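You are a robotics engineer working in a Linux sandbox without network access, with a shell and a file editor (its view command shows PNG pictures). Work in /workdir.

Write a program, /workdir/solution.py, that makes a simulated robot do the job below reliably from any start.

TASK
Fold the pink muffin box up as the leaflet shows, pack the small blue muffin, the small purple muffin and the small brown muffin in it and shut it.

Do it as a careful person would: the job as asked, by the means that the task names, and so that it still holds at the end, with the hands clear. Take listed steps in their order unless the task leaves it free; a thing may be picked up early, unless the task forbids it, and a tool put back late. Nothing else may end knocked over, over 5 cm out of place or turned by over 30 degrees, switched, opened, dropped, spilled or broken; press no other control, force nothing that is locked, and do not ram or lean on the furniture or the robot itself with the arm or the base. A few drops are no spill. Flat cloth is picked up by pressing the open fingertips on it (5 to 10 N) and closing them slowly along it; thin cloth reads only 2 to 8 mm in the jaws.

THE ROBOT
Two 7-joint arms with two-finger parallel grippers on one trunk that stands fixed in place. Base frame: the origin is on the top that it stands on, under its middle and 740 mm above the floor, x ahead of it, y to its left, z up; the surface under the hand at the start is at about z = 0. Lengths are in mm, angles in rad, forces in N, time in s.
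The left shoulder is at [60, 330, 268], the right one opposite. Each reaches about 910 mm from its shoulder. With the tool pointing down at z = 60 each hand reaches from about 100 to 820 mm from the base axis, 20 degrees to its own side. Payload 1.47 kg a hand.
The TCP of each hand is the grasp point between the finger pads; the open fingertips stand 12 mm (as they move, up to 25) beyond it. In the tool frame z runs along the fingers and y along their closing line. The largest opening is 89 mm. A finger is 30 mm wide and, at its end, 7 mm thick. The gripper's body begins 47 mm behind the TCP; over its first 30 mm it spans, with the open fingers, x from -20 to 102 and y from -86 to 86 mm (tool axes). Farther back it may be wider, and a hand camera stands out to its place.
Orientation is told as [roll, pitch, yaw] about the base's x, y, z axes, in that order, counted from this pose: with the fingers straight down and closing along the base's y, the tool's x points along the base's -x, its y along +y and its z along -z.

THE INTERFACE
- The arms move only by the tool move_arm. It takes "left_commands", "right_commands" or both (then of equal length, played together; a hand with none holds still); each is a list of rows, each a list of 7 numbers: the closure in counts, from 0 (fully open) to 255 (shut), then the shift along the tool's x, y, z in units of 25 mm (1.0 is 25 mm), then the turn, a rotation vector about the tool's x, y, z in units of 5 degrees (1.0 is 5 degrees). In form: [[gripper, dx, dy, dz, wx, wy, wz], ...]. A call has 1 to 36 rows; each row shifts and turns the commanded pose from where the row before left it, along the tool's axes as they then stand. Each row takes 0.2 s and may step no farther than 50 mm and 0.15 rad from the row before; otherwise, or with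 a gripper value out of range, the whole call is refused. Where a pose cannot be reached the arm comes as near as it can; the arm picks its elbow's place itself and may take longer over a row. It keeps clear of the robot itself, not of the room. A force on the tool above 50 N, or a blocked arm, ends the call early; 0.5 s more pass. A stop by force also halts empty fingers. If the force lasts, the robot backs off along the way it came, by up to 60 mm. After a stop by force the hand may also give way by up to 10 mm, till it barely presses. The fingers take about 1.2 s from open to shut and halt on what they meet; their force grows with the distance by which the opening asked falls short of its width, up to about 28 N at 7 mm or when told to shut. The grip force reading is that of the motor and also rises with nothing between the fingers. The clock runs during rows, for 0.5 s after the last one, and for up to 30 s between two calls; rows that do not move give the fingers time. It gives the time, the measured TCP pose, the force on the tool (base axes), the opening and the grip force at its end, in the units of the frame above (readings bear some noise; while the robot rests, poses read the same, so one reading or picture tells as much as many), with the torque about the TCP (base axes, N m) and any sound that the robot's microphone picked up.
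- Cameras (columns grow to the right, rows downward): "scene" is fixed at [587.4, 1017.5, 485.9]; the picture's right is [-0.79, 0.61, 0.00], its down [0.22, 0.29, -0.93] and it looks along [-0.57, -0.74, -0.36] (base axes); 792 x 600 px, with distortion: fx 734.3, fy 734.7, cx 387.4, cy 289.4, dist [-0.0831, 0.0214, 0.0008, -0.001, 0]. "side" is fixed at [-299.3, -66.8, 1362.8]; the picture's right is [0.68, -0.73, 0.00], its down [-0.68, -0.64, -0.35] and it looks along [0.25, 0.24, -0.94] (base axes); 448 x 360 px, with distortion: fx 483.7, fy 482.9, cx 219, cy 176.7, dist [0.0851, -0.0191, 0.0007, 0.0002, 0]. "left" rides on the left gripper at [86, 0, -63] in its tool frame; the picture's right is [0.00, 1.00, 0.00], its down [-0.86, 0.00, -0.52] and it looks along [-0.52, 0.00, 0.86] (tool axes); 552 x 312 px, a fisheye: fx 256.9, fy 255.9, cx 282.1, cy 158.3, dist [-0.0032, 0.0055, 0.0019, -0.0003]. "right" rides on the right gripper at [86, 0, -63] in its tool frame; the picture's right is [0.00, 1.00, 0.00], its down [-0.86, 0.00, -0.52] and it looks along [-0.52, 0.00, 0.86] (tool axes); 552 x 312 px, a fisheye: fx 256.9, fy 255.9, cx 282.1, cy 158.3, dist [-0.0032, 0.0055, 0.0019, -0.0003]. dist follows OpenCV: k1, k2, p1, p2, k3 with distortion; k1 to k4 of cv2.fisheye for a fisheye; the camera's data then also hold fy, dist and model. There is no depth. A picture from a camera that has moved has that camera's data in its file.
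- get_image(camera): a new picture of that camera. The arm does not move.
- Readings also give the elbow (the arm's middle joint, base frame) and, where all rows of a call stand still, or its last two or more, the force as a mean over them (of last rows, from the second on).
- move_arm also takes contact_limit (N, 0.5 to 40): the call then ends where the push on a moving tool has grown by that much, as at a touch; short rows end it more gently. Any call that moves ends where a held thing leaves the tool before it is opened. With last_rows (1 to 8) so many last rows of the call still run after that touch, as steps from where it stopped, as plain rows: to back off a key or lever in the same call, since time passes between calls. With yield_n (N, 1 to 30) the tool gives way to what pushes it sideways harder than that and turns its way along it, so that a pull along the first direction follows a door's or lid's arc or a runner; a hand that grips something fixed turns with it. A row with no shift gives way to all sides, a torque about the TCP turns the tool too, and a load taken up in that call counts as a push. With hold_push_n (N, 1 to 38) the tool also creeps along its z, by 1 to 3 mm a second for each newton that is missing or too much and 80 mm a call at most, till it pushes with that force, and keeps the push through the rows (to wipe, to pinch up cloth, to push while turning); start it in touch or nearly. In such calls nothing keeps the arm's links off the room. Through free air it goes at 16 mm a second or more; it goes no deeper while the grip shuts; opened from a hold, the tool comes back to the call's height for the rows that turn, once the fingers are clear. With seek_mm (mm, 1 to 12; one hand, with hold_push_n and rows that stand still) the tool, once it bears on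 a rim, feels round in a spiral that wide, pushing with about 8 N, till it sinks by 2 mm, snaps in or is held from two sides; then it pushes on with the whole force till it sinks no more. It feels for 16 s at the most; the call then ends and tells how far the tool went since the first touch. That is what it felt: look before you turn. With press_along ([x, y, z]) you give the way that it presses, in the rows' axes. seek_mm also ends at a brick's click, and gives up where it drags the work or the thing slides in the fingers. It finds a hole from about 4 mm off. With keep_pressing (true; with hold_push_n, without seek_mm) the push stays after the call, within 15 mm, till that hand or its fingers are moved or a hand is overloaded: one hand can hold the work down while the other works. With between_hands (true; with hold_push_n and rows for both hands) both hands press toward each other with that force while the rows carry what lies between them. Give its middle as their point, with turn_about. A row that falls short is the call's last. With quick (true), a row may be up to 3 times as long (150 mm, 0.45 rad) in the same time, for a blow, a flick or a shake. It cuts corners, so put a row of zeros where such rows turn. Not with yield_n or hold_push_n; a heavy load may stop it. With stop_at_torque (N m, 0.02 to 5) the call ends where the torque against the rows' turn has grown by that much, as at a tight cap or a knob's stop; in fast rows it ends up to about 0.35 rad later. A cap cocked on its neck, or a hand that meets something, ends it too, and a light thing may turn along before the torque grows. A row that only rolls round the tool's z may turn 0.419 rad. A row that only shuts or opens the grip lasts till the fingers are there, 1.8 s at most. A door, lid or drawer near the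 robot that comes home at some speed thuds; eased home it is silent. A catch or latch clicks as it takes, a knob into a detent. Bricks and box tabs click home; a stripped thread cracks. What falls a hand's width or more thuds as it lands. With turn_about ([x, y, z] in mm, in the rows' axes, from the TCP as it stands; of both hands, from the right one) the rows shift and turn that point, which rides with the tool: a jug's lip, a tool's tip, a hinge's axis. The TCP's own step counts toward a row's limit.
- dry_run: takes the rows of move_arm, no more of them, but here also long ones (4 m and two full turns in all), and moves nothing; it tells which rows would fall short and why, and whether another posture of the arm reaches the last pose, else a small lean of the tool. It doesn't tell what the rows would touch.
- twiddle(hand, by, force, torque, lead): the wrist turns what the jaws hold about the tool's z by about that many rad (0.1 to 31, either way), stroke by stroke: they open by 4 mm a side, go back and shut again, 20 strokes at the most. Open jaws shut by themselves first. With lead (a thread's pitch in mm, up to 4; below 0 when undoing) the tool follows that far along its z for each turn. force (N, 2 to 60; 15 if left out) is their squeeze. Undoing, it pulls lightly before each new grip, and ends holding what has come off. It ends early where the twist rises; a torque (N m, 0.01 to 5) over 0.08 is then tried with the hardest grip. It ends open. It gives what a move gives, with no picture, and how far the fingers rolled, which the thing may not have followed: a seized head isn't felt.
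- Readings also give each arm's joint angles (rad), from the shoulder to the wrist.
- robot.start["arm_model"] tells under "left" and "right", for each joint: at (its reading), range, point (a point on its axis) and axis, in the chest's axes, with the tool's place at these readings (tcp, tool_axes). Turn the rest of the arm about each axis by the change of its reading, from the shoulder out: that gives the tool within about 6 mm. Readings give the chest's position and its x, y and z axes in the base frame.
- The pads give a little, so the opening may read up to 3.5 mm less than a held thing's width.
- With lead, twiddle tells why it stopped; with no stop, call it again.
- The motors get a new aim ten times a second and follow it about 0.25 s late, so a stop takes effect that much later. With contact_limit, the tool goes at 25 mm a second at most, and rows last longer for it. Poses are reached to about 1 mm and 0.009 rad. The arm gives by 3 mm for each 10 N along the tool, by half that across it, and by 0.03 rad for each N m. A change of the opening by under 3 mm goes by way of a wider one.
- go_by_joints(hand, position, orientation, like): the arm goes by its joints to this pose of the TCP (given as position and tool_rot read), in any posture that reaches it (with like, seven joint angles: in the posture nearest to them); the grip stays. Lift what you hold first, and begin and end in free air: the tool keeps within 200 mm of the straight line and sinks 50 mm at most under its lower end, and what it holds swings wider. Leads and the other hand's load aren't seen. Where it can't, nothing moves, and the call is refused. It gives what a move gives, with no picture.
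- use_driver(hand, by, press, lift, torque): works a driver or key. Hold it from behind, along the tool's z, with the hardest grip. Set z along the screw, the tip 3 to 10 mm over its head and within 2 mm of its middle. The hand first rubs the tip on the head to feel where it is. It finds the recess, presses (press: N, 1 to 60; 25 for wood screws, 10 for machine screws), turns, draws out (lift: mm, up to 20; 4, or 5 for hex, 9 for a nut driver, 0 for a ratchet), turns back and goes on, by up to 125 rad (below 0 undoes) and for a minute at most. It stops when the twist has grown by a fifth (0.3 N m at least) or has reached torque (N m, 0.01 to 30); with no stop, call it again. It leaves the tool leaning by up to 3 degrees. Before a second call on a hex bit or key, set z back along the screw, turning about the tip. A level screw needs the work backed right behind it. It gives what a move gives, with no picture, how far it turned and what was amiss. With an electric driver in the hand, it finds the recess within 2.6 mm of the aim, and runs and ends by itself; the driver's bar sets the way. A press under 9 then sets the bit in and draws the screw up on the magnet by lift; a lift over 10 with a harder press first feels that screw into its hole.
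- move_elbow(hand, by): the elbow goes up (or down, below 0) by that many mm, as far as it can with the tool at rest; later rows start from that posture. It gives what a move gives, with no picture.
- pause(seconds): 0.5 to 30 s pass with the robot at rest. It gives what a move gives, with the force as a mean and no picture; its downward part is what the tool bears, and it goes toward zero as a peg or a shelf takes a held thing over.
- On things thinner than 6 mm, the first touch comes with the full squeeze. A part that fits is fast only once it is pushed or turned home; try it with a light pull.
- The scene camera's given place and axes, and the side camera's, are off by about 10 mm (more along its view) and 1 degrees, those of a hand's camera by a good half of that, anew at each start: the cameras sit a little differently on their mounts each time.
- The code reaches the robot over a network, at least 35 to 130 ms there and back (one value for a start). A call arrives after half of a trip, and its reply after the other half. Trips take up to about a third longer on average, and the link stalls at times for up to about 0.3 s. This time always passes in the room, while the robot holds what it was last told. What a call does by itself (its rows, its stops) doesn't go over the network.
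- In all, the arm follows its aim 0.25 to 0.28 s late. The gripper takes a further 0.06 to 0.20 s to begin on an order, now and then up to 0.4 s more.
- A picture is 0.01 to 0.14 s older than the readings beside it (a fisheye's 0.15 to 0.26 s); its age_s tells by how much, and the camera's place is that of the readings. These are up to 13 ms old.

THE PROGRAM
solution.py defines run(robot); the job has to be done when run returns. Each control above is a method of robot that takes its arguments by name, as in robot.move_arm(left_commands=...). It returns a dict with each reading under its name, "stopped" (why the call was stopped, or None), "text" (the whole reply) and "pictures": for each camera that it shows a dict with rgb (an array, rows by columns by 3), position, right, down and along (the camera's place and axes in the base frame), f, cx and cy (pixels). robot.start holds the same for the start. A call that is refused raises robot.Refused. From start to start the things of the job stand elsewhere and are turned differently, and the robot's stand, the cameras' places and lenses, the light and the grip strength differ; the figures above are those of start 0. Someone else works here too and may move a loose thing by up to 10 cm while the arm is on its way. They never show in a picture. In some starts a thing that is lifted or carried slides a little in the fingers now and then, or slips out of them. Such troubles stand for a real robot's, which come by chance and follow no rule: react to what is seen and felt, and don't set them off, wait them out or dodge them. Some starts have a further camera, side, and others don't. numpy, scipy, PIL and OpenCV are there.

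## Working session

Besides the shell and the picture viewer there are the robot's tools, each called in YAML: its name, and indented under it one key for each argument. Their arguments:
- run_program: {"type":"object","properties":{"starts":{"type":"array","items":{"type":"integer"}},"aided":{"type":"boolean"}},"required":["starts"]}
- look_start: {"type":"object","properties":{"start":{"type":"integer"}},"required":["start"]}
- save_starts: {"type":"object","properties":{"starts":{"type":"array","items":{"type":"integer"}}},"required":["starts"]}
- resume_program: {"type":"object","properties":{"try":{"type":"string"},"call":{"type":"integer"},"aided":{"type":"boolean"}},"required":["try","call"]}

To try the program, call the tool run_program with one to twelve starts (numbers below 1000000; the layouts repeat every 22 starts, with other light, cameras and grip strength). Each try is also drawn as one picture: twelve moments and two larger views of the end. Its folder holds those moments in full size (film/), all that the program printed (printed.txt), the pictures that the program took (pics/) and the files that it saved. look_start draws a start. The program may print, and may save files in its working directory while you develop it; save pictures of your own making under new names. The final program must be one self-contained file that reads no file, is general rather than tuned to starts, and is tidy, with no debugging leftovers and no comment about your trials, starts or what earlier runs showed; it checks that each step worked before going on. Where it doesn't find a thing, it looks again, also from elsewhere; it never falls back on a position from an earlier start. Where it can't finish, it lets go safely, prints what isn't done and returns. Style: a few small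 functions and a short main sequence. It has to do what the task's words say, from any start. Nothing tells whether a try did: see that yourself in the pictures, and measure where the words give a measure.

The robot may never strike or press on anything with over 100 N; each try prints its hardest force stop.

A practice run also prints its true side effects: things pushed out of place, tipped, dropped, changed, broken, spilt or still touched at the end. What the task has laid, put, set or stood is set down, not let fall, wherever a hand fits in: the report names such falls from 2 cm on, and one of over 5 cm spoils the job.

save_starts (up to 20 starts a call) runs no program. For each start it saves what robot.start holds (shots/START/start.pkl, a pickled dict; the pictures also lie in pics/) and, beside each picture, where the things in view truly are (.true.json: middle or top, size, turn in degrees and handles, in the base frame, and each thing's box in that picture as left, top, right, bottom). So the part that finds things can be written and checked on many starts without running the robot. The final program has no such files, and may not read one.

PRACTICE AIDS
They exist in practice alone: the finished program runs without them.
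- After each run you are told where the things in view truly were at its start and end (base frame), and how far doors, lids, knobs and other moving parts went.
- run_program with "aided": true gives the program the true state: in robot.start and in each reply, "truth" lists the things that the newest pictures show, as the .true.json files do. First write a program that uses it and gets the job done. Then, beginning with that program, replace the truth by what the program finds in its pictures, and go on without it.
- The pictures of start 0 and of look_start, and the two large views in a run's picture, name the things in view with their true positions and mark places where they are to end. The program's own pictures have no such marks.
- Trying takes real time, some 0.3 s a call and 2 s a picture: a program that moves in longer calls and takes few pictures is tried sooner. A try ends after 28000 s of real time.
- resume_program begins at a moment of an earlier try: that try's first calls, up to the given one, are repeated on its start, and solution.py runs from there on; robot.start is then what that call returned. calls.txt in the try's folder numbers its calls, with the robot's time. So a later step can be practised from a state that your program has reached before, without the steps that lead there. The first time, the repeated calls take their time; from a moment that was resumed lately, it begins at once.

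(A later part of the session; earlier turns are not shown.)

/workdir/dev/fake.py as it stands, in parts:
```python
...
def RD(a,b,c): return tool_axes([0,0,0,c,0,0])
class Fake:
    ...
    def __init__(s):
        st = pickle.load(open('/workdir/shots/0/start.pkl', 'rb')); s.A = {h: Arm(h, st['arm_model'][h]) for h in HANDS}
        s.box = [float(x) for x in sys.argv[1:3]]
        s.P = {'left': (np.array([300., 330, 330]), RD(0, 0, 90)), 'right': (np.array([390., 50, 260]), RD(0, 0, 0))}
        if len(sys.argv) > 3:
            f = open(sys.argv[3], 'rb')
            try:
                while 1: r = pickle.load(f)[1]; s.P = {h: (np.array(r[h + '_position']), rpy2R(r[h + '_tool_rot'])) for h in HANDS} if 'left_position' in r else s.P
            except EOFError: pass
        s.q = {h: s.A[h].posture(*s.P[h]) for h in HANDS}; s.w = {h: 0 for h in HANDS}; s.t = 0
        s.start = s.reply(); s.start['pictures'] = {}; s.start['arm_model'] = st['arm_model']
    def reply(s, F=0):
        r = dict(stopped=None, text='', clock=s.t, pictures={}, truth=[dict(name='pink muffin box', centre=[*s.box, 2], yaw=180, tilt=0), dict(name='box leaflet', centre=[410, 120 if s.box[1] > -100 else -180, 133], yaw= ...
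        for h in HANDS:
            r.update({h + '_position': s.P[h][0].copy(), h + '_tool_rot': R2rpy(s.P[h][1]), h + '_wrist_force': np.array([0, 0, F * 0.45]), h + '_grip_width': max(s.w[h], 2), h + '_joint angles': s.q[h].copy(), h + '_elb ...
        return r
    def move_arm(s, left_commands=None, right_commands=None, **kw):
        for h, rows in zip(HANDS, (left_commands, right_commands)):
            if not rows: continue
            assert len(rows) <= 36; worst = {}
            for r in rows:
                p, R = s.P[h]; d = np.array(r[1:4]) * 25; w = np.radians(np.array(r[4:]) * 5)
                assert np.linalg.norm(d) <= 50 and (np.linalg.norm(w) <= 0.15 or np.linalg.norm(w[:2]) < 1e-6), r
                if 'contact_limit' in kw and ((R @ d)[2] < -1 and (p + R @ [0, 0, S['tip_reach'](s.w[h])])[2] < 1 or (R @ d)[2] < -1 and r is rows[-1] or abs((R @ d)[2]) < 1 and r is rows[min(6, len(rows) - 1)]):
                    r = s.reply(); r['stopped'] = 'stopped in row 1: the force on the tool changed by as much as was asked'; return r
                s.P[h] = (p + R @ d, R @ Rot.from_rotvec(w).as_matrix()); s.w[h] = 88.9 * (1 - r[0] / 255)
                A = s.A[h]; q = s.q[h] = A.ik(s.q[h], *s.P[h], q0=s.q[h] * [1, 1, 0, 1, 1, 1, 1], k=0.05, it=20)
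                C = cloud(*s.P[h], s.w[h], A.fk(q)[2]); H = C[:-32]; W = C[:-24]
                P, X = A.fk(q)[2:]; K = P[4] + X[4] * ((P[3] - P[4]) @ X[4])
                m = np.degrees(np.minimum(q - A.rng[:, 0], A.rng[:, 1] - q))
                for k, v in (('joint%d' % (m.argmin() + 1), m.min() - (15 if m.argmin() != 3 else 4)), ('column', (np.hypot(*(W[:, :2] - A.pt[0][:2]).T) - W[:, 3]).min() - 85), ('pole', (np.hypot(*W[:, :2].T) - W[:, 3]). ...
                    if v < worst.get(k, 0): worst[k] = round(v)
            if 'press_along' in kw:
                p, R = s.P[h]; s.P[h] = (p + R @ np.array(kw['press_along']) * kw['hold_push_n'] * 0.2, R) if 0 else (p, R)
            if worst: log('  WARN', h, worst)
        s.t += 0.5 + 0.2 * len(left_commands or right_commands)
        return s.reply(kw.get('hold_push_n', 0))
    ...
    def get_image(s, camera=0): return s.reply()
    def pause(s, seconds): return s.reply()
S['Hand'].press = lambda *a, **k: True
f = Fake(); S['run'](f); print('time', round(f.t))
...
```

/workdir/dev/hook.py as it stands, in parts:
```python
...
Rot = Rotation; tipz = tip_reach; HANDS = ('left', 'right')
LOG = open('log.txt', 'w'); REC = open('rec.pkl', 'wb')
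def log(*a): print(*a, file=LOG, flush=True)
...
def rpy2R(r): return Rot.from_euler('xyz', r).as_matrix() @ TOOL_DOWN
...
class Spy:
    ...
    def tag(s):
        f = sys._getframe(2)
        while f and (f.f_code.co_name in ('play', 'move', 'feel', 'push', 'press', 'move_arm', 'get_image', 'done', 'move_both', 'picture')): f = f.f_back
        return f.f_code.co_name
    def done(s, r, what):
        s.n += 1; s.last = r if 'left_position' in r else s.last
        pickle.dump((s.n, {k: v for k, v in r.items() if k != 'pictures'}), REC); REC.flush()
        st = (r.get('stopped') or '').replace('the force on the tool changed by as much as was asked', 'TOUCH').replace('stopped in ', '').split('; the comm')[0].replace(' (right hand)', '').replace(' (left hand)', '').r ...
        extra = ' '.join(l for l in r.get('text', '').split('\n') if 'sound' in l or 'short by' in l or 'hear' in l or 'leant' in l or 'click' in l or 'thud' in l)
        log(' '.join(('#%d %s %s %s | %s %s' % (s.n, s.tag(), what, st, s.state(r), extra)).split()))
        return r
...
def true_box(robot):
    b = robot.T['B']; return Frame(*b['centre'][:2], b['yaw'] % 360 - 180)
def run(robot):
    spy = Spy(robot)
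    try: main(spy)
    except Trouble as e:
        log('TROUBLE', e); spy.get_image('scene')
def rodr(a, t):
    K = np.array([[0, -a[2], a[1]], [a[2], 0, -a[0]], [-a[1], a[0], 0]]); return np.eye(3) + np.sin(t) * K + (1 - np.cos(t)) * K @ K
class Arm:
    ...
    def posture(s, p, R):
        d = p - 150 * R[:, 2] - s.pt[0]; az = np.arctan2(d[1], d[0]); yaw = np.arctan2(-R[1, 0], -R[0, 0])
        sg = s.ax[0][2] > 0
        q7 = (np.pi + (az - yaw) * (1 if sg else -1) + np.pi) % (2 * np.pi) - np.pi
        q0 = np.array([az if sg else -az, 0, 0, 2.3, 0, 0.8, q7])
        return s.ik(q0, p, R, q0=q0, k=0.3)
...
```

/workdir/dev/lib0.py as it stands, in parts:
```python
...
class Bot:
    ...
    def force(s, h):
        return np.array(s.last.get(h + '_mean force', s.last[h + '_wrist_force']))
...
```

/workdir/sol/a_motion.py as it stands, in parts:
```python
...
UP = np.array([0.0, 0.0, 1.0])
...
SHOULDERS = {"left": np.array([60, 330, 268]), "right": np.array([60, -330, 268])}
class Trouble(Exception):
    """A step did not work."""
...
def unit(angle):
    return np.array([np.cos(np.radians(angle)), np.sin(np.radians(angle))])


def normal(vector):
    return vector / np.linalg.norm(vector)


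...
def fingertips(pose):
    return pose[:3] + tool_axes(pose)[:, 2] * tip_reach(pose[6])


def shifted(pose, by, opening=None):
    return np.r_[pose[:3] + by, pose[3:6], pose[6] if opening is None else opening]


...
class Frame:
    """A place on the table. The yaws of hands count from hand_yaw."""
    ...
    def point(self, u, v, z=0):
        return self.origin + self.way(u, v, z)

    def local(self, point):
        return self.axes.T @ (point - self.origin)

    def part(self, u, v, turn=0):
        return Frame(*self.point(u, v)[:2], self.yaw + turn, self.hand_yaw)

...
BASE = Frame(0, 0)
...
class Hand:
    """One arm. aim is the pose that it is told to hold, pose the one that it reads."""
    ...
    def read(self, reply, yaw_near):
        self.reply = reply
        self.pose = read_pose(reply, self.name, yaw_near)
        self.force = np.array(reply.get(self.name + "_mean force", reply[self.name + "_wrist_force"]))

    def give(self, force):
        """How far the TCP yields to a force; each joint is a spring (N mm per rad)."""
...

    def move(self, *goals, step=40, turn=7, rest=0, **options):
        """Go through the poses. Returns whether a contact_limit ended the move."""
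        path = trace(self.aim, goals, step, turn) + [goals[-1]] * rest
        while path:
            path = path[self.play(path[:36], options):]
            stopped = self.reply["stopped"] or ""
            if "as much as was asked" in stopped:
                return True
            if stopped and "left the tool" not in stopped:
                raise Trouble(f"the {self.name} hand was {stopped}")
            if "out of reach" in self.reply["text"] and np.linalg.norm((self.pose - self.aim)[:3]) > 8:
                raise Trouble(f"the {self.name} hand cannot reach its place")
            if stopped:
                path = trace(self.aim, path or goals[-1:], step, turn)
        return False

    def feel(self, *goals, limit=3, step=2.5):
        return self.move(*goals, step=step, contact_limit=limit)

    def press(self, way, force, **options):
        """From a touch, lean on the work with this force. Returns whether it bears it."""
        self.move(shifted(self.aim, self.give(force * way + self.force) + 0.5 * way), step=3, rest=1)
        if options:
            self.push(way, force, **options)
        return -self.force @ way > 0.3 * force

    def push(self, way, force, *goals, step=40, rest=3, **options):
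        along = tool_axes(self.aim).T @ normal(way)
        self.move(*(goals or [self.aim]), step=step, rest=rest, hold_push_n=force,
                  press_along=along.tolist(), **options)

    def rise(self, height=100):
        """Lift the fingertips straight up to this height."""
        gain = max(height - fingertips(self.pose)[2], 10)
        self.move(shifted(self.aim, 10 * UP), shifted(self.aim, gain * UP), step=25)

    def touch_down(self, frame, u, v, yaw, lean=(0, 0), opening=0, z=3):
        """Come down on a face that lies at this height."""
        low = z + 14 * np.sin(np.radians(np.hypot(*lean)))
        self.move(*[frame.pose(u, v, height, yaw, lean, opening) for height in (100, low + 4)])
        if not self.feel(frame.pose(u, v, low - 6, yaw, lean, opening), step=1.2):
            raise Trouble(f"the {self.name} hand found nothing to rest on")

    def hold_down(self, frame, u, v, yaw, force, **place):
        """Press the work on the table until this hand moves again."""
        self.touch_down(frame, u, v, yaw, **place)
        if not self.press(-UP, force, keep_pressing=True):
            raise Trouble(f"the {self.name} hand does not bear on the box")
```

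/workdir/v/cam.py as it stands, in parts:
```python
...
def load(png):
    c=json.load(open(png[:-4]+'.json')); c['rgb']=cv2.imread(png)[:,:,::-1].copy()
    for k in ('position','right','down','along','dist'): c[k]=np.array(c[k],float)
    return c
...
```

```bash
cd /workdir; df -h . | tail -1; python3 - <<'E'
s=open('sol/a_motion.py').read()
s=s.replace('''    def feel(self, *goals''','''    def fly(self, *goals):
        """Go fast through free air."""
        self.move(*goals, step=75, turn=15, rest=1, quick=True)

    def swing_to(self, goal):
        """Go round the arm's own base, at a distance from it."""
        base = SHOULDERS[self.name][:2]
        ends = [pose[:2] - base for pose in (self.aim, goal)]
        radii, bearings = np.linalg.norm(ends, axis=1), [np.degrees(np.arctan2(y, x)) for x, y in ends]
        count = int(abs(bearings[1] - bearings[0]) / 12) + 1
        path = np.linspace(self.aim, goal, count + 1)
        for pose, radius, bearing in zip(path, np.linspace(*radii, count + 1), np.linspace(*bearings, count + 1)):
            pose[:2] = base + radius * unit(bearing)
        self.move(*path[1:], step=48, turn=8)

    def feel(self, *goals''')
s=s.replace("def move(self, *goals, step=40, turn=7,","def move(self, *goals, step=45, turn=8,")
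open('sol/a_motion.py','w').write(s)
E
cat > sol/c_fold.py <<'E'
# ----------------------------------------------------------------- folding
# A crease is a Frame on the fold line whose u points out along the flat panel.

def lift_panel(hand, crease, length, yaw):
    """Push on a flat panel's edge with the fingers' narrow side, so that friction carries it up.

    The first pass only gives the edge some height; the second has a safe hold and stays on it.
    Returns the crease where it was felt.
    """
    def at(u, z, lean=0):
        return crease.pose(u + 15, 0, z, yaw, (lean, 0))

    def arc(angle):
        out, up = unit(angle)
        return crease.way(out, 0, up) * (length - 1)

    def swing(first, last, force, slope):
        touched = hand.feel(shifted(hand.aim, crease.way(-22, 0)), limit=3.5, step=1.2)
        if not touched or not hand.press(crease.way(-1, 0), force):
            return None
        error = crease.local(fingertips(hand.pose))[0] - 15 - length * unit(first)[0]
        angles = np.linspace(first, last, int((last - first) / 3) + 1)[1:]
        hand.push(-arc(slope), force, *[shifted(hand.aim, arc(a) - arc(first)) for a in angles], rest=1)
        return crease.part(error, 0) if np.linalg.norm(hand.force) > 0.3 * force else None

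    def come_back():
        height = fingertips(hand.pose)[2] + 3
        hand.move(at(length + 10, height), at(length + 10, 8), at(length + 9, 3.5), step=14, rest=1)

    hand.move(at(length + 9, 95), at(length + 9, 10), at(length + 9, 4))
    for _ in range(4):
        hand.move(at(length + 8, 1), rest=1)
        hand.move(at(length + 7, 0.5), rest=1)
        felt = swing(1, 42, 13, 12)
        come_back()
        if felt:
            crease = swing(15, 50, 8, 0)
            break
    if not felt or not crease:
        raise Trouble("a panel did not come up with the finger")
    hand.move(at(0.25 * length, 0.7 * length, 10), step=5)
    return crease


def fold_panel(hand, crease, length, yaw, turn, top, force=0):
    """Raise a panel and bend it far over, for it springs back by half. At the end it pushes back with force."""
    def at(angle):
        out, up = unit(angle)
        lean = np.interp(angle, (45, 110), (10, 22))
        radius = length - np.interp(angle, (100, 140), (13, 9))
        above = 1.5 + 12 * max(0, -unit(angle + lean)[1])
        pose = crease.pose(radius * out + above * up, 0, 1.5 + radius * up - above * out, turn, (lean, 0), edge=-6)
        return shifted(pose, -hand.give(UP * np.interp(angle, (135, 155), (0, force))))

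    crease = lift_panel(hand, crease, length, yaw)
    clear = crease.pose(length + 20, 0, 0.75 * length, yaw, (5, 0))
    hand.move(clear, step=15)
    hand.fly(crease.pose(length + 16, 0, 0.6 * length, turn, (5, 0)))
    hand.move(crease.pose(length + 6, 0, 0.3 * length, turn, (10, 0), edge=-6),
              *[at(a) for a in np.linspace(45, top, 17)], step=9, rest=3)
    if hand.force[2] < 1.5:
        raise Trouble("a panel is not under the finger")
    away = shifted(at(70), crease.way(22, 0))
    hand.move(*[at(a) for a in np.arange(top - 12, 69, -14)], away, step=16)
    hand.move(crease.pose(length - 5, 0, 110, turn))


def fold_far_panel(left, right, box, u, v, length, top, force=0):
    right.fly(box.pose(-5, v - 25, 110, 0, (-22, 0)))
    right.hold_down(box, -5, v - 25, 0, 25, lean=(-22, 0))
    left.fly(box.pose(u + length + 24, v + 60, 150, 0))
    fold_panel(left, box.part(u, v + 25), length, 0, 90, top, force)
    right.rise()


def fold_near_panel(left, right, box, u, v, length, top, force=0):
    left.fly(box.pose(20, v + 25, 130, 180, (22, 0)))
    left.hold_down(box, 5, v + 25, 180, 25, lean=(22, 0))
    right.fly(box.pose(-u - length - 10, v - 80, 110, -120), box.pose(-u - length - 24, v - 25, 100, -180))
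    fold_panel(right, box.part(-u, v - 25, 180), length, -180, -90, top, force)
    left.rise()


def fold_ear(hand, box, side, end, yaw, lean=0):
    """Sweep an ear round with one finger, then pinch it against its side wall."""
    def at(angle, room=0):
        along, across = unit(angle)
        offset = 1.5 + room + 6.5 * abs(along) + 15 * abs(across)
        pad = 83 - 35 * across + offset * along
        opening = max(np.interp(angle, (20, 70, 100, 170), (70, 100, 100, 78)) - pad, 0)
        tilt = np.interp(angle, (-40, 70), (lean, 0))
        v = 78 + 35 * along + offset * across
        return box.pose(side * (pad + opening / 2), end * v, 12, yaw, (tilt, 0), opening)

    hand.move(shifted(at(-45, 7), 85 * UP), at(-45, 7))
    hand.move(*[at(a) for a in np.linspace(-40, 170, 22)], step=10, rest=4)
    if hand.pose[6] < 7:
        raise Trouble("an ear is not between the fingers")
    free = box.pose(side * 50, end * 42, 12, yaw, opening=76)
    hand.move(free, step=3, rest=2)
    hand.move(shifted(free, 85 * UP))


def fold_back_ears(left, right, box):
    left.fly(box.pose(0, 160, 110, 90))
    left.hold_down(box, 0, 160, 90, 15)
    right.fly(box.pose(0, -110, 110, -90))
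    fold_ear(right, box, -1, -1, -90, lean=12)
    fold_ear(right, box, 1, -1, -90)
    left.rise()


def fold_front_ears(left, right, box):
    right.fly(box.pose(30, -150, 110, -270))
    right.hold_down(box, 30, -150, -270, 15)
    left.fly(box.pose(100, 110, 110, 90))
    fold_ear(left, box, 1, 1, 90)
    fold_ear(left, box, -1, 1, 90)
    right.rise()


def roll_inner_wall(hand, crease, yaw):
    """Curl the inner wall over the ears with one finger while the other backs the front wall."""
    def curl(angle):
        top = np.interp(angle, (50, 180), (15, 90))
        radius, lean = np.interp(angle, (50, 170), (27, 36)), np.interp(angle, (90, 160), (25, 0))
        up, inward = unit(angle)
        u = -6.5 * unit(top)[1] - radius * inward + 1.5 * up
        z = 53 + 6.5 * unit(top)[0] + radius * up + 1.5 * inward
        opening = (np.interp(angle, (80, 110), (9, 1.5)) - u) / unit(lean)[0]
        return crease.pose(u, 0, z, yaw, (lean, 0), opening, edge=-opening / 2)

    hand.fly(crease.pose(-20, 0, 77, yaw, (25, 0), edge=-3))
    hand.move(curl(55), step=2, rest=2)
    hand.move(*map(curl, (70, 85, 100)), step=4, rest=2)
    hand.move(*map(curl, (115, 130)), step=3, turn=3, rest=2)
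    hand.move(*map(curl, (145, 160, 172)), step=2, turn=3, rest=2)
    hand.move(crease.pose(-3.2, 0, 15, yaw, opening=9), step=1, rest=2)
    hand.move(crease.pose(-3.2, 0, 15, yaw, opening=4), rest=3)
    hand.move(crease.pose(-3.2, 0, 6, yaw, opening=4), step=2, rest=2)
    if hand.pose[6] > 14:
        raise Trouble("the inner wall did not go down")


def fold_front(left, right, box):
    right.fly(box.pose(10, -50, 110, -270, (0, -14)))
    right.hold_down(box, 0, -40, -270, 28, lean=(0, -14))
    left.fly(box.pose(0, 211, 110, 90))
    crease = lift_panel(left, box.part(0, 138, 90), 51, 90).part(-56.5, 0)
    angles = np.linspace(32, 104, 13)
    left.move(*[crease.pose(78 * unit(a)[0] + 14, 0, 78 * unit(a)[1] - np.interp(a, (32, 70), (2, 5)), 90,
                            (np.interp(a, (32, 70), (10, 25)), 0)) for a in angles], step=9)
    roll_inner_wall(left, crease, 180)
    left.move(shifted(left.aim, 0, opening=30), rest=3)
    left.rise()
    right.rise()


def carry(hand, box, goal):
    """Slide the box to goal by its far wall."""
    hand.fly(box.pose(76.5, 0, 110, 90, opening=60))
    hand.move(box.pose(76.5, 0, 22, 90, opening=60))
    hand.move(box.pose(76.5, 0, 22, 90), step=3, rest=5)
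    if not 0.5 < hand.pose[6] < 14:
        raise Trouble("no wall of the box is between the fingers")
    hand.move(goal.pose(76.5, 0, 22, 90), step=14, turn=2, rest=2)
    hand.move(shifted(hand.aim, 0, opening=50), rest=3)
    hand.rise()


def fold_flap(left, right, box):
    left.fly(box.pose(0, -190, 120, 270, (0, 20)))
    left.hold_down(box, 0, -200, 270, 25, lean=(0, 20))
    right.fly(box.pose(0, -357, 110, -270))
    fold_panel(right, box.part(0, -287, -90), 46, -270, -180, 174)
    left.rise()


# ----------------------------------------------------------------- the lid

def behind_lid(box, angle):
    """The right hand's pose on the lid's outside: up to 90 degrees the back wall rises, then the lid bends."""
    back, up = unit(angle)
    height, radius = (1.5, np.interp(angle, (4, 25), (218, 185))) if angle < 90 else (52.5, 134)
    lean = np.interp(angle, (30, 80, 170), (22, 10, 15))
    above = 1.5 + 12 * max(0, -unit(angle + lean)[1])
    hinge = box.part(0, -82, -90)
    return hinge.pose(radius * back + above * up, 0, height + radius * up - above * back, -180, (lean, 0), edge=-6)


def sweep_lid(right, box, first, last):
    angles = np.linspace(first, last, int(abs(last - first) / 5) + 2)
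    right.move(*[behind_lid(box, a) for a in angles], step=18, rest=1)


def raise_back_wall(left, right, box):
    """Lift the lid by its flap, then get behind it and stand the back wall up."""
    def at(angle, opening=0, away=0):
        back, up = unit(angle)
        height = 14 + away
        return box.pose(0, -82 - 204 * back + height * up, 1.5 + 204 * up + height * back, -180, (0, angle), opening)

    left.fly(box.pose(0, 30, 120, 270, (0, 20)))
    left.hold_down(box, 0, 25, 270, 15, lean=(0, 20))
    right.fly(at(0, 40, 80))
    right.move(at(0, 40))
    right.move(at(0), rest=4)
    if not 0.5 < right.pose[6] < 8:
        raise Trouble("the lid's flap is not between the fingers")
    right.move(*map(at, range(4, 41, 4)), rest=1)
    right.move(at(40, 36), rest=3)
    right.move(box.pose(0, -290, 165, -180), shifted(behind_lid(box, 4), box.way(0, -15, 100)), behind_lid(box, 4))
    sweep_lid(right, box, 4, 112)
    sweep_lid(right, box, 112, 40)
    right.move(shifted(right.aim, box.way(0, -40, 0)))
    left.rise()


def shut_lid(left, right, box):
    """The right hand brings the lid over; the left one stops the box from sliding, then tucks the flap in."""
    def before(v, z):
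        return box.part(0, 0, 90).pose(v, 0, z, 180, (30, 0), edge=-6)

    left.fly(before(95, 110))
    left.move(before(90, 50), before(85, 44), step=20)
    right.fly(shifted(behind_lid(box, 35), box.way(0, -40, 0)))
    sweep_lid(right, box, 35, 140)
    sweep_lid(right, box, 140, 160)
    left.move(before(88, 50), before(88, 66), before(67, 66), step=4, rest=1)
    sweep_lid(right, box, 160, 167)
    left.move(before(95, 68), step=6)
    right.feel(*[behind_lid(box, a) for a in (172, 176, 181.5)], limit=12, step=3)
    right.move(right.aim, rest=2)
    right.move(behind_lid(box, 174), step=2, rest=1)
    right.rise(150)
    left.rise(150)


# ------------------------------------------------------------- the muffins

def over_muffin(place, z, opening):
    """Near its own base the left hand leans outward, so that the arm need not fold up."""
    x, y = place[:2] - SHOULDERS["left"][:2]
    bearing = np.degrees(np.arctan2(y, x))
    lean = np.degrees(np.arcsin(np.clip((225 - np.hypot(x, y)) / 270, 0, 0.5)))
    yaw = bearing + 180 if lean > 5 else max(bearing + 180, 160)
    return BASE.pose(*place[:2], z, yaw, lean * unit(yaw - 180), opening)


def pick_muffin(left, place):
    left.move(over_muffin(place, 60, 82), over_muffin(place, 16, 82), step=20)
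    left.move(over_muffin(place, 16, 46), rest=4)
    if not 47 < left.pose[6] < 60:
        raise Trouble("no muffin is between the fingers")
    left.move(shifted(left.aim, 85 * UP), step=20)


def set_muffin(left, box, u, v, yaw):
    lean = np.hypot(*left.aim[4:6]) * unit(yaw - 180)
    left.swing_to(box.pose(u, v, 105, yaw, lean, 46))
    left.move(box.pose(u, v, 22, yaw, lean, 46), step=15)
    left.feel(box.pose(u, v, 11, yaw, lean, 46), limit=2.5, step=1.5)
    left.move(shifted(left.aim, 0, opening=61), rest=3)
    left.rise(110)


E
cat > dev/pre.py <<'E'

def view_pose(hand, box, v=-60):
    x, y, _ = box.point(0, v)
    if hand.name == 'left': return BASE.pose(x + 85, y, 215, 180)
    return BASE.pose(max(x + 45, 235), y, 205, 0, (30, 0))
def see(hand, box, v=-60, tag=''):
    hand.fly(view_pose(hand, box, v))
    hand.robot.picture(hand.name, tag); return true_box(hand.robot)
def push_leaflet(left, right, robot):
    left.rise(290); right.rise(290)
    left.swing_to(BASE.pose(330, 420, 290, 180)); robot.picture('left', 'overview')
    y0 = right.aim[1]
    right.move(BASE.pose(300, y0, 290, 0)); robot.picture('right', 'leaflet')
    right.move(BASE.pose(280, y0, 290, 0, (25, 0))); robot.picture('right', 'first')
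    t = robot.T['box leaflet']; x, y = t['centre'][:2]
    leaflet = Frame(x, y, t['yaw'] + 90)
    if y < 0: right.fly(BASE.pose(400, -435, 290, -45)); left.fly(BASE.pose(320, 100, 290, 0))
    hand = right if y > 0 else left
    hand.move(BASE.pose(x - 140, y, 290, 0, opening=80), BASE.pose(x - 140, y, 20, 0, opening=80))
    hand.move(BASE.pose(497, y, 20, 0, opening=80), step=18)
    hand.move(BASE.pose(400, y, 110, 0, opening=80))
    if y < 0: right.move(BASE.pose(400, -435, 130, -45))
    return leaflet
def slide_blank(left, right, robot, goal):
    box = true_box(robot)
    hand = right if box.origin[1] > -20 else left
    for k in range(8):
        box = see(hand, box, tag='drag')
        way = goal.origin - box.origin
        if np.linalg.norm(way) < 25: break
        along = box.axes.T @ normal(way)
        u, v, _ = -35 * along
        u = max(u, (165 - box.point(0, v)[0]) / box.axes[0, 0])
        stroke = min(1.15 * np.linalg.norm(way), (112 - u) / 0.35, 230)
        yaw = (np.degrees(np.arctan2(along[1], along[0])) + 90) % 180 - 90
        yaw += 180 * (hand is left and yaw < 30) - 180 * (hand is right and yaw > 30)
        hand.touch_down(box, u, v, yaw, opening=70)
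        start = hand.pose[:2]
        end = start + normal(way)[:2] * stroke
        for _ in range(5):
            hand.move(shifted(hand.aim, -2.2 * UP))
            if not hand.feel(np.r_[end, hand.aim[2:]], limit=14, step=5):
                break
        box = Frame(*(box.origin[:2] + 0.85 * (hand.pose[:2] - start)), box.yaw)
        hand.move(shifted(hand.aim, 20 * UP), step=10)
    return box
def restore(left, right, robot, box, leaflet, pushed):
    front = min(leaflet.point(-96, v)[0] for v in (-210, 210))
    left.fly(box.pose(103, 0, 110, 0, opening=70))
    left.move(box.pose(103, 0, 22, 0, opening=70))
    left.move(BASE.pose(front - 2, box.origin[1], 22, 0, opening=70), step=14, turn=2)
    left.move(shifted(left.aim, [10, 0, 0]), shifted(left.aim, [10, 0, 90]))
    see(left, true_box(robot), 0, 'pushed')
    hand = left if leaflet.origin[1] > 0 else right
    if hand is right: left.fly(BASE.pose(330, 330, 300, 180))
    hook = lambda f, u, z: f.pose(u, 0, z, 0, (-30, 0), 70)
    hand.fly(BASE.pose(480, pushed.origin[1], 300, 0, opening=70)); robot.picture(hand.name, 'leaflet2')
    hand.move(hook(pushed, 96, 290), hook(pushed, 102, 243), step=30)
    hand.move(hook(leaflet, 97, 243), step=14, turn=2)
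    hand.move(hook(leaflet, 110, 245), hook(leaflet, 110, 300))
E
cat > dev/f1.py <<'E'
def main(robot):
    left, right = Hand(robot, 'left'), Hand(robot, 'right')
    A = robot.T['box leaflet']['centre'][1] > 0
    work = Frame(335, -10 if A else -135)
    second, third = (Frame(335, 170), Frame(335, 170)) if A else (Frame(335, -20), Frame(380, -20))
    def park():
        right.fly(BASE.pose(400, work.origin[1] - 300, 120, np.clip(right.aim[3], -200, -45)))
    def look(box, v, tag):
        if right.aim[0] < 330: right.fly(BASE.pose(340, right.aim[1] - 50, 120, right.aim[3]))
        park(); return see(left, box, v, tag)
    leaflet = push_leaflet(left, right, robot)
    pushed = Frame(599, leaflet.origin[1])
    if os.environ.get('FAKE'): robot.r.box = list(work.origin[:2])
    box = slide_blank(left, right, robot, work)
    if A: right.fly(BASE.pose(400, -150, 130, -20))
    box = look(box, -60, 'flat')
    left.fly(box.pose(0, 130, 215, 270)); robot.picture('left', 'cal')
    left.fly(box.pose(-10, -90, 215, 90)); robot.picture('left', 'cal')
    left.fly(box.pose(150, 60, 190, 60))
    fold_far_panel(left, right, box, 76.5, -3, 51, 160, 22)
    carry(left, look(box, -40, 'far side'), work)
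    fold_near_panel(left, right, work, 76.5, 20, 51, 160, 22)
    box = look(work, -20, 'near side')
    fold_back_ears(left, right, box)
    fold_front_ears(left, right, box)
    box = look(box, 0, 'ears')
    fold_front(left, right, box)
    box = look(box, 0, 'front')
    robot.picture('scene', 'front')
    if robot.angle('front wall') < 80: log('NOT LOCKED')
    carry(left, box, second)
    if os.environ.get('FAKE'): robot.r.box = list(second.origin[:2])
    box = look(second, -120, 'carried')
    fold_far_panel(left, right, box, 72, -225, 43.5, 174)
    box = look(box, -120, 'far wing')
    carry(left, box, third)
    if os.environ.get('FAKE'): robot.r.box = list(third.origin[:2])
    fold_near_panel(left, right, third, 72, -195, 43.5, 174)
    box = look(third, -120, 'near wing')
    fold_flap(left, right, box)
    box = look(box, -120, 'flap')
    raise_back_wall(left, right, box)
    park(); box = see(left, box, 40, 'back wall')
    muffins = sorted((np.array(t['centre']) for n, t in robot.T.items() if n.startswith('small')), key=lambda p: np.hypot(p[0] - 60, p[1] - 330))
    for place, spot in zip(muffins, ((32, 22, 180), (-32, 22, 180), (0, -33, 90))):
        left.swing_to(over_muffin(place, 120, 82)); robot.picture('left', 'muffin')
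        place = min((np.array(t['centre']) for n, t in robot.T.items() if n.startswith('small')), key=lambda p: np.linalg.norm(p - place))
        pick_muffin(left, place)
        set_muffin(left, true_box(robot), *spot)
    box = see(left, box, 40, 'packed')
    shut_lid(left, right, box)
    robot.picture('scene', 'shut')
    box = look(box, 0, 'shut')
    restore(left, right, robot, box, leaflet, pushed)
    robot.picture('scene', 'end')
E
python3 - <<'E'
s=open('/workdir/dev/hook.py').read()
s=s.replace('''    def pause(s, seconds)''','''    def picture(s, camera, tag):
        r = s.get_image(camera); p = dict(r['pictures'].get(camera, {}))
        if p:
            p['rgb'] = cv2.imencode('.png', np.ascontiguousarray(p['rgb']))[1]
            pickle.dump(dict(n=s.n, camera=camera, tag=tag, pic=p, T=dict(s.T), read={k: v for k, v in s.last.items() if k not in ('pictures', 'truth', 'arm_model')}), PICS); PICS.flush()
        return r
    def angle(s, name): return s.T.get('B ' + name, {}).get('now', 90)
    def pause(s, seconds)''').replace("REC = open('rec.pkl', 'wb')","REC = open('rec.pkl', 'wb'); PICS = open('pics.pkl', 'wb')")
s=s.replace("'move_both', 'picture'","'move_both', 'picture', 'fly'")
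s=s.replace("log(' '.join(('#%d %s","log(' '.join(('#%d %s").replace("except Trouble as e:\n        log('TROUBLE', e); spy.get_image('scene')","except Trouble as e:\n        log('TROUBLE', e); spy.picture('scene', 'trouble')\n    log('END', spy.last.get('clock'))")
open('/workdir/dev/hook.py','w').write(s)
s=open('/workdir/dev/fake.py').read()
s=s.replace("assert np.linalg.norm(d) <= 50 and (np.linalg.norm(w) <= 0.15 or","assert np.linalg.norm(d) <= 50 * (1 + 2 * ('quick' in kw)) and (np.linalg.norm(w) <= 0.15 * (1 + 2 * ('quick' in kw)) or")
s=s.replace("s.box = [float(x) for x in sys.argv[1:3]]","""import json,glob
        st = pickle.load(open('/workdir/shots/%s/start.pkl' % sys.argv[1], 'rb')); T = {}
        for j in glob.glob('/workdir/shots/%s/pics/*.true.json' % sys.argv[1]):
            x = json.load(open(j))
            for t in (x if isinstance(x, list) else x['things']): T[t['name']] = t
        s.things = [t for n, t in T.items() if n.startswith('small') or 'leaflet' in n]; s.box = T['pink muffin box']['centre'][:2]; s.B = T['box leaflet']['centre'][1] < 0""")
s=s.replace("s.P = {'left': (np.array([300., 330, 330]), RD(0, 0, 90)), 'right': (np.array([390., 50, 260]), RD(0, 0, 0))}","s.P = {h: (np.array(st[h + '_position']), rpy2R(st[h + '_tool_rot'])) for h in HANDS}")
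s=s.replace("s.q = {h: s.A[h].posture(*s.P[h]) for h in HANDS}","s.q = {h: np.array(st[h + '_joint angles']) for h in HANDS}")
s=s.replace(", dict(name='box leaflet', centre=[410, 120 if s.box[1] > -100 else -180, 133], yaw=-90, tilt=0)])","] + s.things)").replace("300 * (s.box[1] < -100)","300 * s.B")
s=s.replace("np.array([0, 0, F * 0.45]), h + '_grip_width': max(s.w[h], 2)","np.array([0, 0, max(F * 0.45, 1.6)]), h + '_grip_width': 52 if abs(s.w[h] - 46) < 0.01 else max(s.w[h], 7.5)")
open('/workdir/dev/fake.py','w').write(s)
E
dev/mk f1; python3 dev/fake.py 0; python3 dev/fake.py 3
```

```text
/dev/vda        252G  1.7G   80G   3% /
time 472
  WARN right {'wall': -2} >> #43 park R[ 400. -310. 119.5] w8 |
  GAP 2 [352.3  19.7 224.4   0. ] [354.   20.3 223.9   0. ] row 2 >> #71 look R[340. -65. 119.5] w8 |
  GAP 5 [354.7 -16.  206.2   0. ] [355.  -16.2 211.6   0. ] row 0 >> #72 park R[ 400. -310. 119.5] w8 |
  WARN right {'wall': -13} >> #72 park R[ 400. -310. 119.5] w8 |
  WARN right {'wall': -6} >> #101 park R[ 400. -310. 119.5] w8 |
  GAP 8 [394.  -61.  286.6   0. ] [391.  -68.3 287.9   0. ] row 4 >> #104 fold_front R[345. -59.9 109.5] w8 |
  GAP 16 [394.  -61.  286.6   0. ] [381.  -58.3 277.8   0. ] row 0 >> #105 touch_down R[335. -49.9 9.9] w8 |
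  WARN right {'wall': -8} >> #129 park R[ 400. -310. 119.5] w8 |
  GAP 18 [340.5 -44.   92.1   0. ] [327.3 -43.6  79.4   0. ] row 18 >> #149 swing L[465.6 -30. 0. ] w8 row 1: T
  GAP 17 [343.6 -45.  109.5   0. ] [340.9 -62.  109.8   0. ] row 18 >> #152 swing L[468.7 -31. 5.2] w8 row 1: T
  GAP 19 [348.4 -45.  115.5   0. ] [340.9 -62.  109.8   0. ] row 8 >> #153 swing L[455. -31. 26.7] w8 F[0 0 4]
  GAP 20 [344.9 -44.9 126.4   0. ] [335.3 -62.  123.7   0. ] row 0 >> #154 lift_panel L[438.2 -30.6 31.3] w8 |
  WARN right {'wall': -3} >> #162 park R[ 400. -310. 119.5] w8 |
  GAP 18 [342.7 -36.4  79.4   0. ] [329.5 -36.   92.1   0. ] row 18 >> #178 swing R[204.4 -50. 0. ] w8 row 1: T
  GAP 17 [329.1 -18.  109.8   0. ] [328.1 -34.8 108.6   0. ] row 18 >> #181 swing R[203.1 -48.8 4.2] w8 row 1: 
  GAP 18 [329.1 -18.  109.8   0. ] [323.4 -34.8 114.6   0. ] row 8 >> #182 swing R[216.8 -48.8 25.8] w8 F[0 0 
  GAP 19 [334.7 -18.  123.7   0. ] [327.3 -35.  125.6   0. ] row 0 >> #183 lift_panel R[234.7 -49.3 30.7] w8 |
  GAP 2 [352.3 -15.3 224.4   0. ] [354.  -14.7 223.9   0. ] row 2 >> #190 look R[ 340. -100. 119.5] w8 |
  GAP 4 [375.5 -59.7 215.1   0. ] [374.  -60.  211.6   0. ] row 0 >> #191 park R[ 400. -310. 119.5] w8 |
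  WARN right {'wall': -18} >> #191 park R[ 400. -310. 119.5] w8 |
  WARN right {'wall': -41} >> #224 raise_back_wall R[ 335. -135. 12.5]
  WARN left {'joint4': -1} >> #234 pick_muffin L[121. 497. 16.] w82 |
  WARN left {'joint4': 0} >> #235 pick_muffin L[121.1 497.1 16.9] w52
  WARN left {'joint4': -1} >> #244 pick_muffin L[206. 473. 16.] w82 |
  WARN left {'joint4': -1} >> #245 pick_muffin L[206.1 473. 16.9] w52 
  WARN left {'joint4': -1} >> #254 pick_muffin L[ 42. 537. 16.] w82 |
  WARN left {'joint4': -1} >> #255 pick_muffin L[ 42. 537.1 16.9] w52 
  WARN left {'joint4': 0} >> #256 pick_muffin L[ 42. 537.1 101.9] w52
  GAP 10 [325.  250.3 181.    0. ] [325.  245.6 190.2   0. ] row 12 >> #269 shut_lid L[335. 241.9 62.6] w8 |
  GAP 1 [335.  230.3 161.8   0. ] [335.  229.2 161.4   0. ] row 2 >> #270 sweep_lid R[335. 212.5 82.5] w8 |
  GAP 4 [309.  247.4 164.7   0. ] [309.  243.3 165.2   0. ] row 0 >> #271 shut_lid L[335. 270. 64.6] w8 |
  GAP 14 [325.  258.3 163.8   0. ] [325.  244.5 160.    0. ] row 4 >> #272 shut_lid R[335. 216.2 54.8] w8 row 
  GAP 17 [325.  258.3 163.8   0. ] [325.  242.3 158.5   0. ] row 0 >> #273 shut_lid R[335. 216.2 54.8] w8 |
  GAP 14 [325.  258.3 163.8   0. ] [325.  244.8 158.7   0. ] row 6 >> #274 shut_lid R[335. 215.3 67.9] w8 |
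  GAP 13 [335.  258.3 163.8   0. ] [335.  245.9 160.7   0. ] row 0 >> #275 rise R[335. 215.3 150. ] w8 |
  GAP 11 [335.  261.8 237.9   0. ] [335.  252.2 242.8   0. ] row 4 >> #276 rise L[335. 270. 150.] w8 |
  WARN right {'wall': -8} >> #278 park R[ 400. -310. 119.5] w8 |
time 471
  WARN right {'column': -8} >> #57 fold_near_panel R[ 183.5 -140. 99.5]
  WARN right {'joint4': -1} >> #58 lift_panel R[ 183.5 -140. 3.5] w8 |
  WARN right {'joint4': -1} >> #59 lift_panel R[ 184.5 -140. 0.5] w8 |
  WARN right {'joint4': -1} >> #60 lift_panel R[ 185.5 -140. 0. ] w8 |
  WARN right {'joint4': 0} >> #63 come_back R[ 184.3 -139. 4.1] w8 |
  WARN right {'joint4': 0} >> #66 lift_panel R[ 228.3 -139.4 35.9] w8 
  WARN right {'joint4': -2} >> #67 fold_panel R[ 184.6 -139.9 37.8] w8 
  WARN right {'joint4': -2} >> #68 fold_panel R[ 188.5 -140. 30.1] w8 |
  WARN right {'joint4': -4} >> #69 fold_panel R[ 286.2 -144.1 10.6] w8 
  WARN right {'joint4': -3} >> #70 fold_panel R[ 213.4 -140. 34.7] w8 |
  GAP 2 [ 352.3 -105.3  224.4    0. ] [ 354.  -104.7  223.9    0. ] row 2 >> #73 look R[ 340. -190. 119.5] w8 |
  GAP 5 [ 354.7 -141.   206.2    0. ] [ 355.  -141.2  211.6    0. ] row 0 >> #74 park R[ 400. -435. 119.5] w8 |
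  WARN right {'joint4': -3} >> #82 fold_ear R[ 262.7 -180.4 12. ] w11 |
  GAP 8 [ 394.  -186.   286.6    0. ] [ 391.  -193.3  287.9    0. ] row 4 >> #106 fold_front R[ 345. -184.9 109.5] w8
  GAP 16 [ 394.  -186.   286.6    0. ] [ 381.  -183.3  277.8    0. ] row 0 >> #107 touch_down R[ 335. -174.9 9.9] w8 |
  WARN right {'column': -26, 'joint4': -5} >> #144 fold_far_panel R[ 330.2 -270. 109.6
  WARN right {'joint4': -9, 'column': -26} >> #145 touch_down R[ 330.2 -270. 11.8] w8 
  GAP 18 [ 340.5 -234.    92.1    0. ] [ 327.3 -233.6   79.4    0. ] row 18 >> #151 swing L[ 465.6 -220. 0. ] w8 row 1:
  GAP 17 [ 343.4 -235.3  110.4    0. ] [ 340.9 -252.   109.8    0. ] row 18 >> #154 swing L[ 468.5 -221.3 6.1] w8 row 1
  GAP 19 [ 348.2 -235.3  116.4    0. ] [ 340.9 -252.   109.8    0. ] row 8 >> #155 swing L[ 454.7 -221.3 27.6] w8 F[0 
  GAP 20 [ 344.6 -235.1  127.2    0. ] [ 335.3 -252.   123.7    0. ] row 0 >> #156 lift_panel L[ 437.8 -220.8 31.9] w8
  WARN right {'joint4': -9, 'column': -27} >> #162 rise R[ 330.2 -270. 100. ] w8 |
  WARN right {'joint7': -17} >> #163 look R[ 340. -320. 119.5] w8 |
  WARN right {'joint7': -9} >> #164 park R[ 400. -435. 119.5] w8 |
  WARN right {'column': -10} >> #176 fold_near_panel R[ 240.5 -240. 99.5
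  WARN right {'column': -9, 'joint4': -5} >> #177 lift_panel R[ 240.5 -240. 3.5] w8 |
  WARN right {'joint4': -5, 'column': -8} >> #178 lift_panel R[ 241.5 -240. 0.5] w8 |
  WARN right {'joint4': -5, 'column': -7} >> #179 lift_panel R[ 242.5 -240. 0. ] w8 |
  GAP 18 [ 387.7 -226.4   79.4    0. ] [ 374.5 -226.    92.1    0. ] row 18 >> #180 swing R[ 249.4 -240. 0. ] w8 row 1:
  WARN right {'joint4': -4, 'column': -1} >> #181 swing R[ 260.4 -240. 27.7] w8 F[0 0
  WARN right {'joint4': -5, 'column': -9} >> #182 come_back R[ 241.7 -239.5 4.1] w8 |
  GAP 18 [ 374.1 -208.   109.8    0. ] [ 373.7 -225.5  108.5    0. ] row 18 >> #183 swing R[ 248.6 -239.5 4.1] w8 row 1
  GAP 19 [ 374.1 -208.   109.8    0. ] [ 368.9 -225.5  114.5    0. ] row 8 >> #184 swing R[ 262.3 -239.5 25.7] w8 F[0 
  WARN right {'joint4': -4, 'column': -1} >> #184 swing R[ 262.3 -239.5 25.7] w8 F[0 
  GAP 19 [ 379.7 -208.   123.7    0. ] [ 372.9 -225.5  125.5    0. ] row 0 >> #185 lift_panel R[ 280.5 -239.7 30.6] w8
  WARN right {'joint4': -6, 'column': -14} >> #185 lift_panel R[ 280.5 -239.7 30.6] w8
  WARN right {'joint4': -9, 'column': -28} >> #186 fold_panel R[ 242.2 -240. 32.2] w8 
  WARN right {'joint4': -9, 'column': -28} >> #187 fold_panel R[ 246.2 -240. 25.6] w8 
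  WARN right {'joint4': -12, 'column': -40} >> #188 fold_panel R[ 334.1 -240. 7.2] w8 |
  WARN right {'joint4': -12, 'column': -43} >> #189 fold_panel R[ 266.1 -240. 27.7] w8 
  WARN right {'joint4': -4, 'column': -15} >> #190 fold_panel R[ 267.1 -240. 109.5] w8
  WARN left {'joint4': -1} >> #236 pick_muffin L[ 98. 196. 16.] w82 |
  WARN left {'joint4': -1} >> #246 pick_muffin L[187. 193. 16.] w82 |
  WARN left {'joint4': 0} >> #247 pick_muffin L[187.1 192.9 16.9] w52
  GAP 10 [390.   60.3 181.    0. ] [390.   55.6 190.2   0. ] row 12 >> #271 shut_lid L[380. 51.9 62.6] w8 |
  GAP 1 [380.   40.3 161.8   0. ] [380.   39.2 161.4   0. ] row 2 >> #272 sweep_lid R[380. 22.5 82.5] w8 |
  GAP 4 [354.   57.4 164.7   0. ] [354.   53.3 165.2   0. ] row 0 >> #273 shut_lid L[380. 80. 64.6] w8 |
  GAP 14 [390.   68.3 163.8   0. ] [390.   54.5 160.    0. ] row 4 >> #274 shut_lid R[380. 26.2 54.8] w8 row 1
  GAP 17 [390.   68.3 163.8   0. ] [390.   52.3 158.5   0. ] row 0 >> #275 shut_lid R[380. 26.2 54.8] w8 |
  GAP 14 [390.   68.3 163.8   0. ] [390.   54.8 158.7   0. ] row 6 >> #276 shut_lid R[380. 25.3 67.9] w8 |
  GAP 13 [380.   68.3 163.8   0. ] [380.   55.9 160.7   0. ] row 0 >> #277 rise R[380. 25.3 150. ] w8 |
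  GAP 11 [380.   71.8 237.9   0. ] [380.   62.2 242.8   0. ] row 4 >> #278 rise L[380. 80. 150.] w8 |
  WARN right {'joint7': 0} >> #292 restore R[ 701. -176. 243.] w70 |
```

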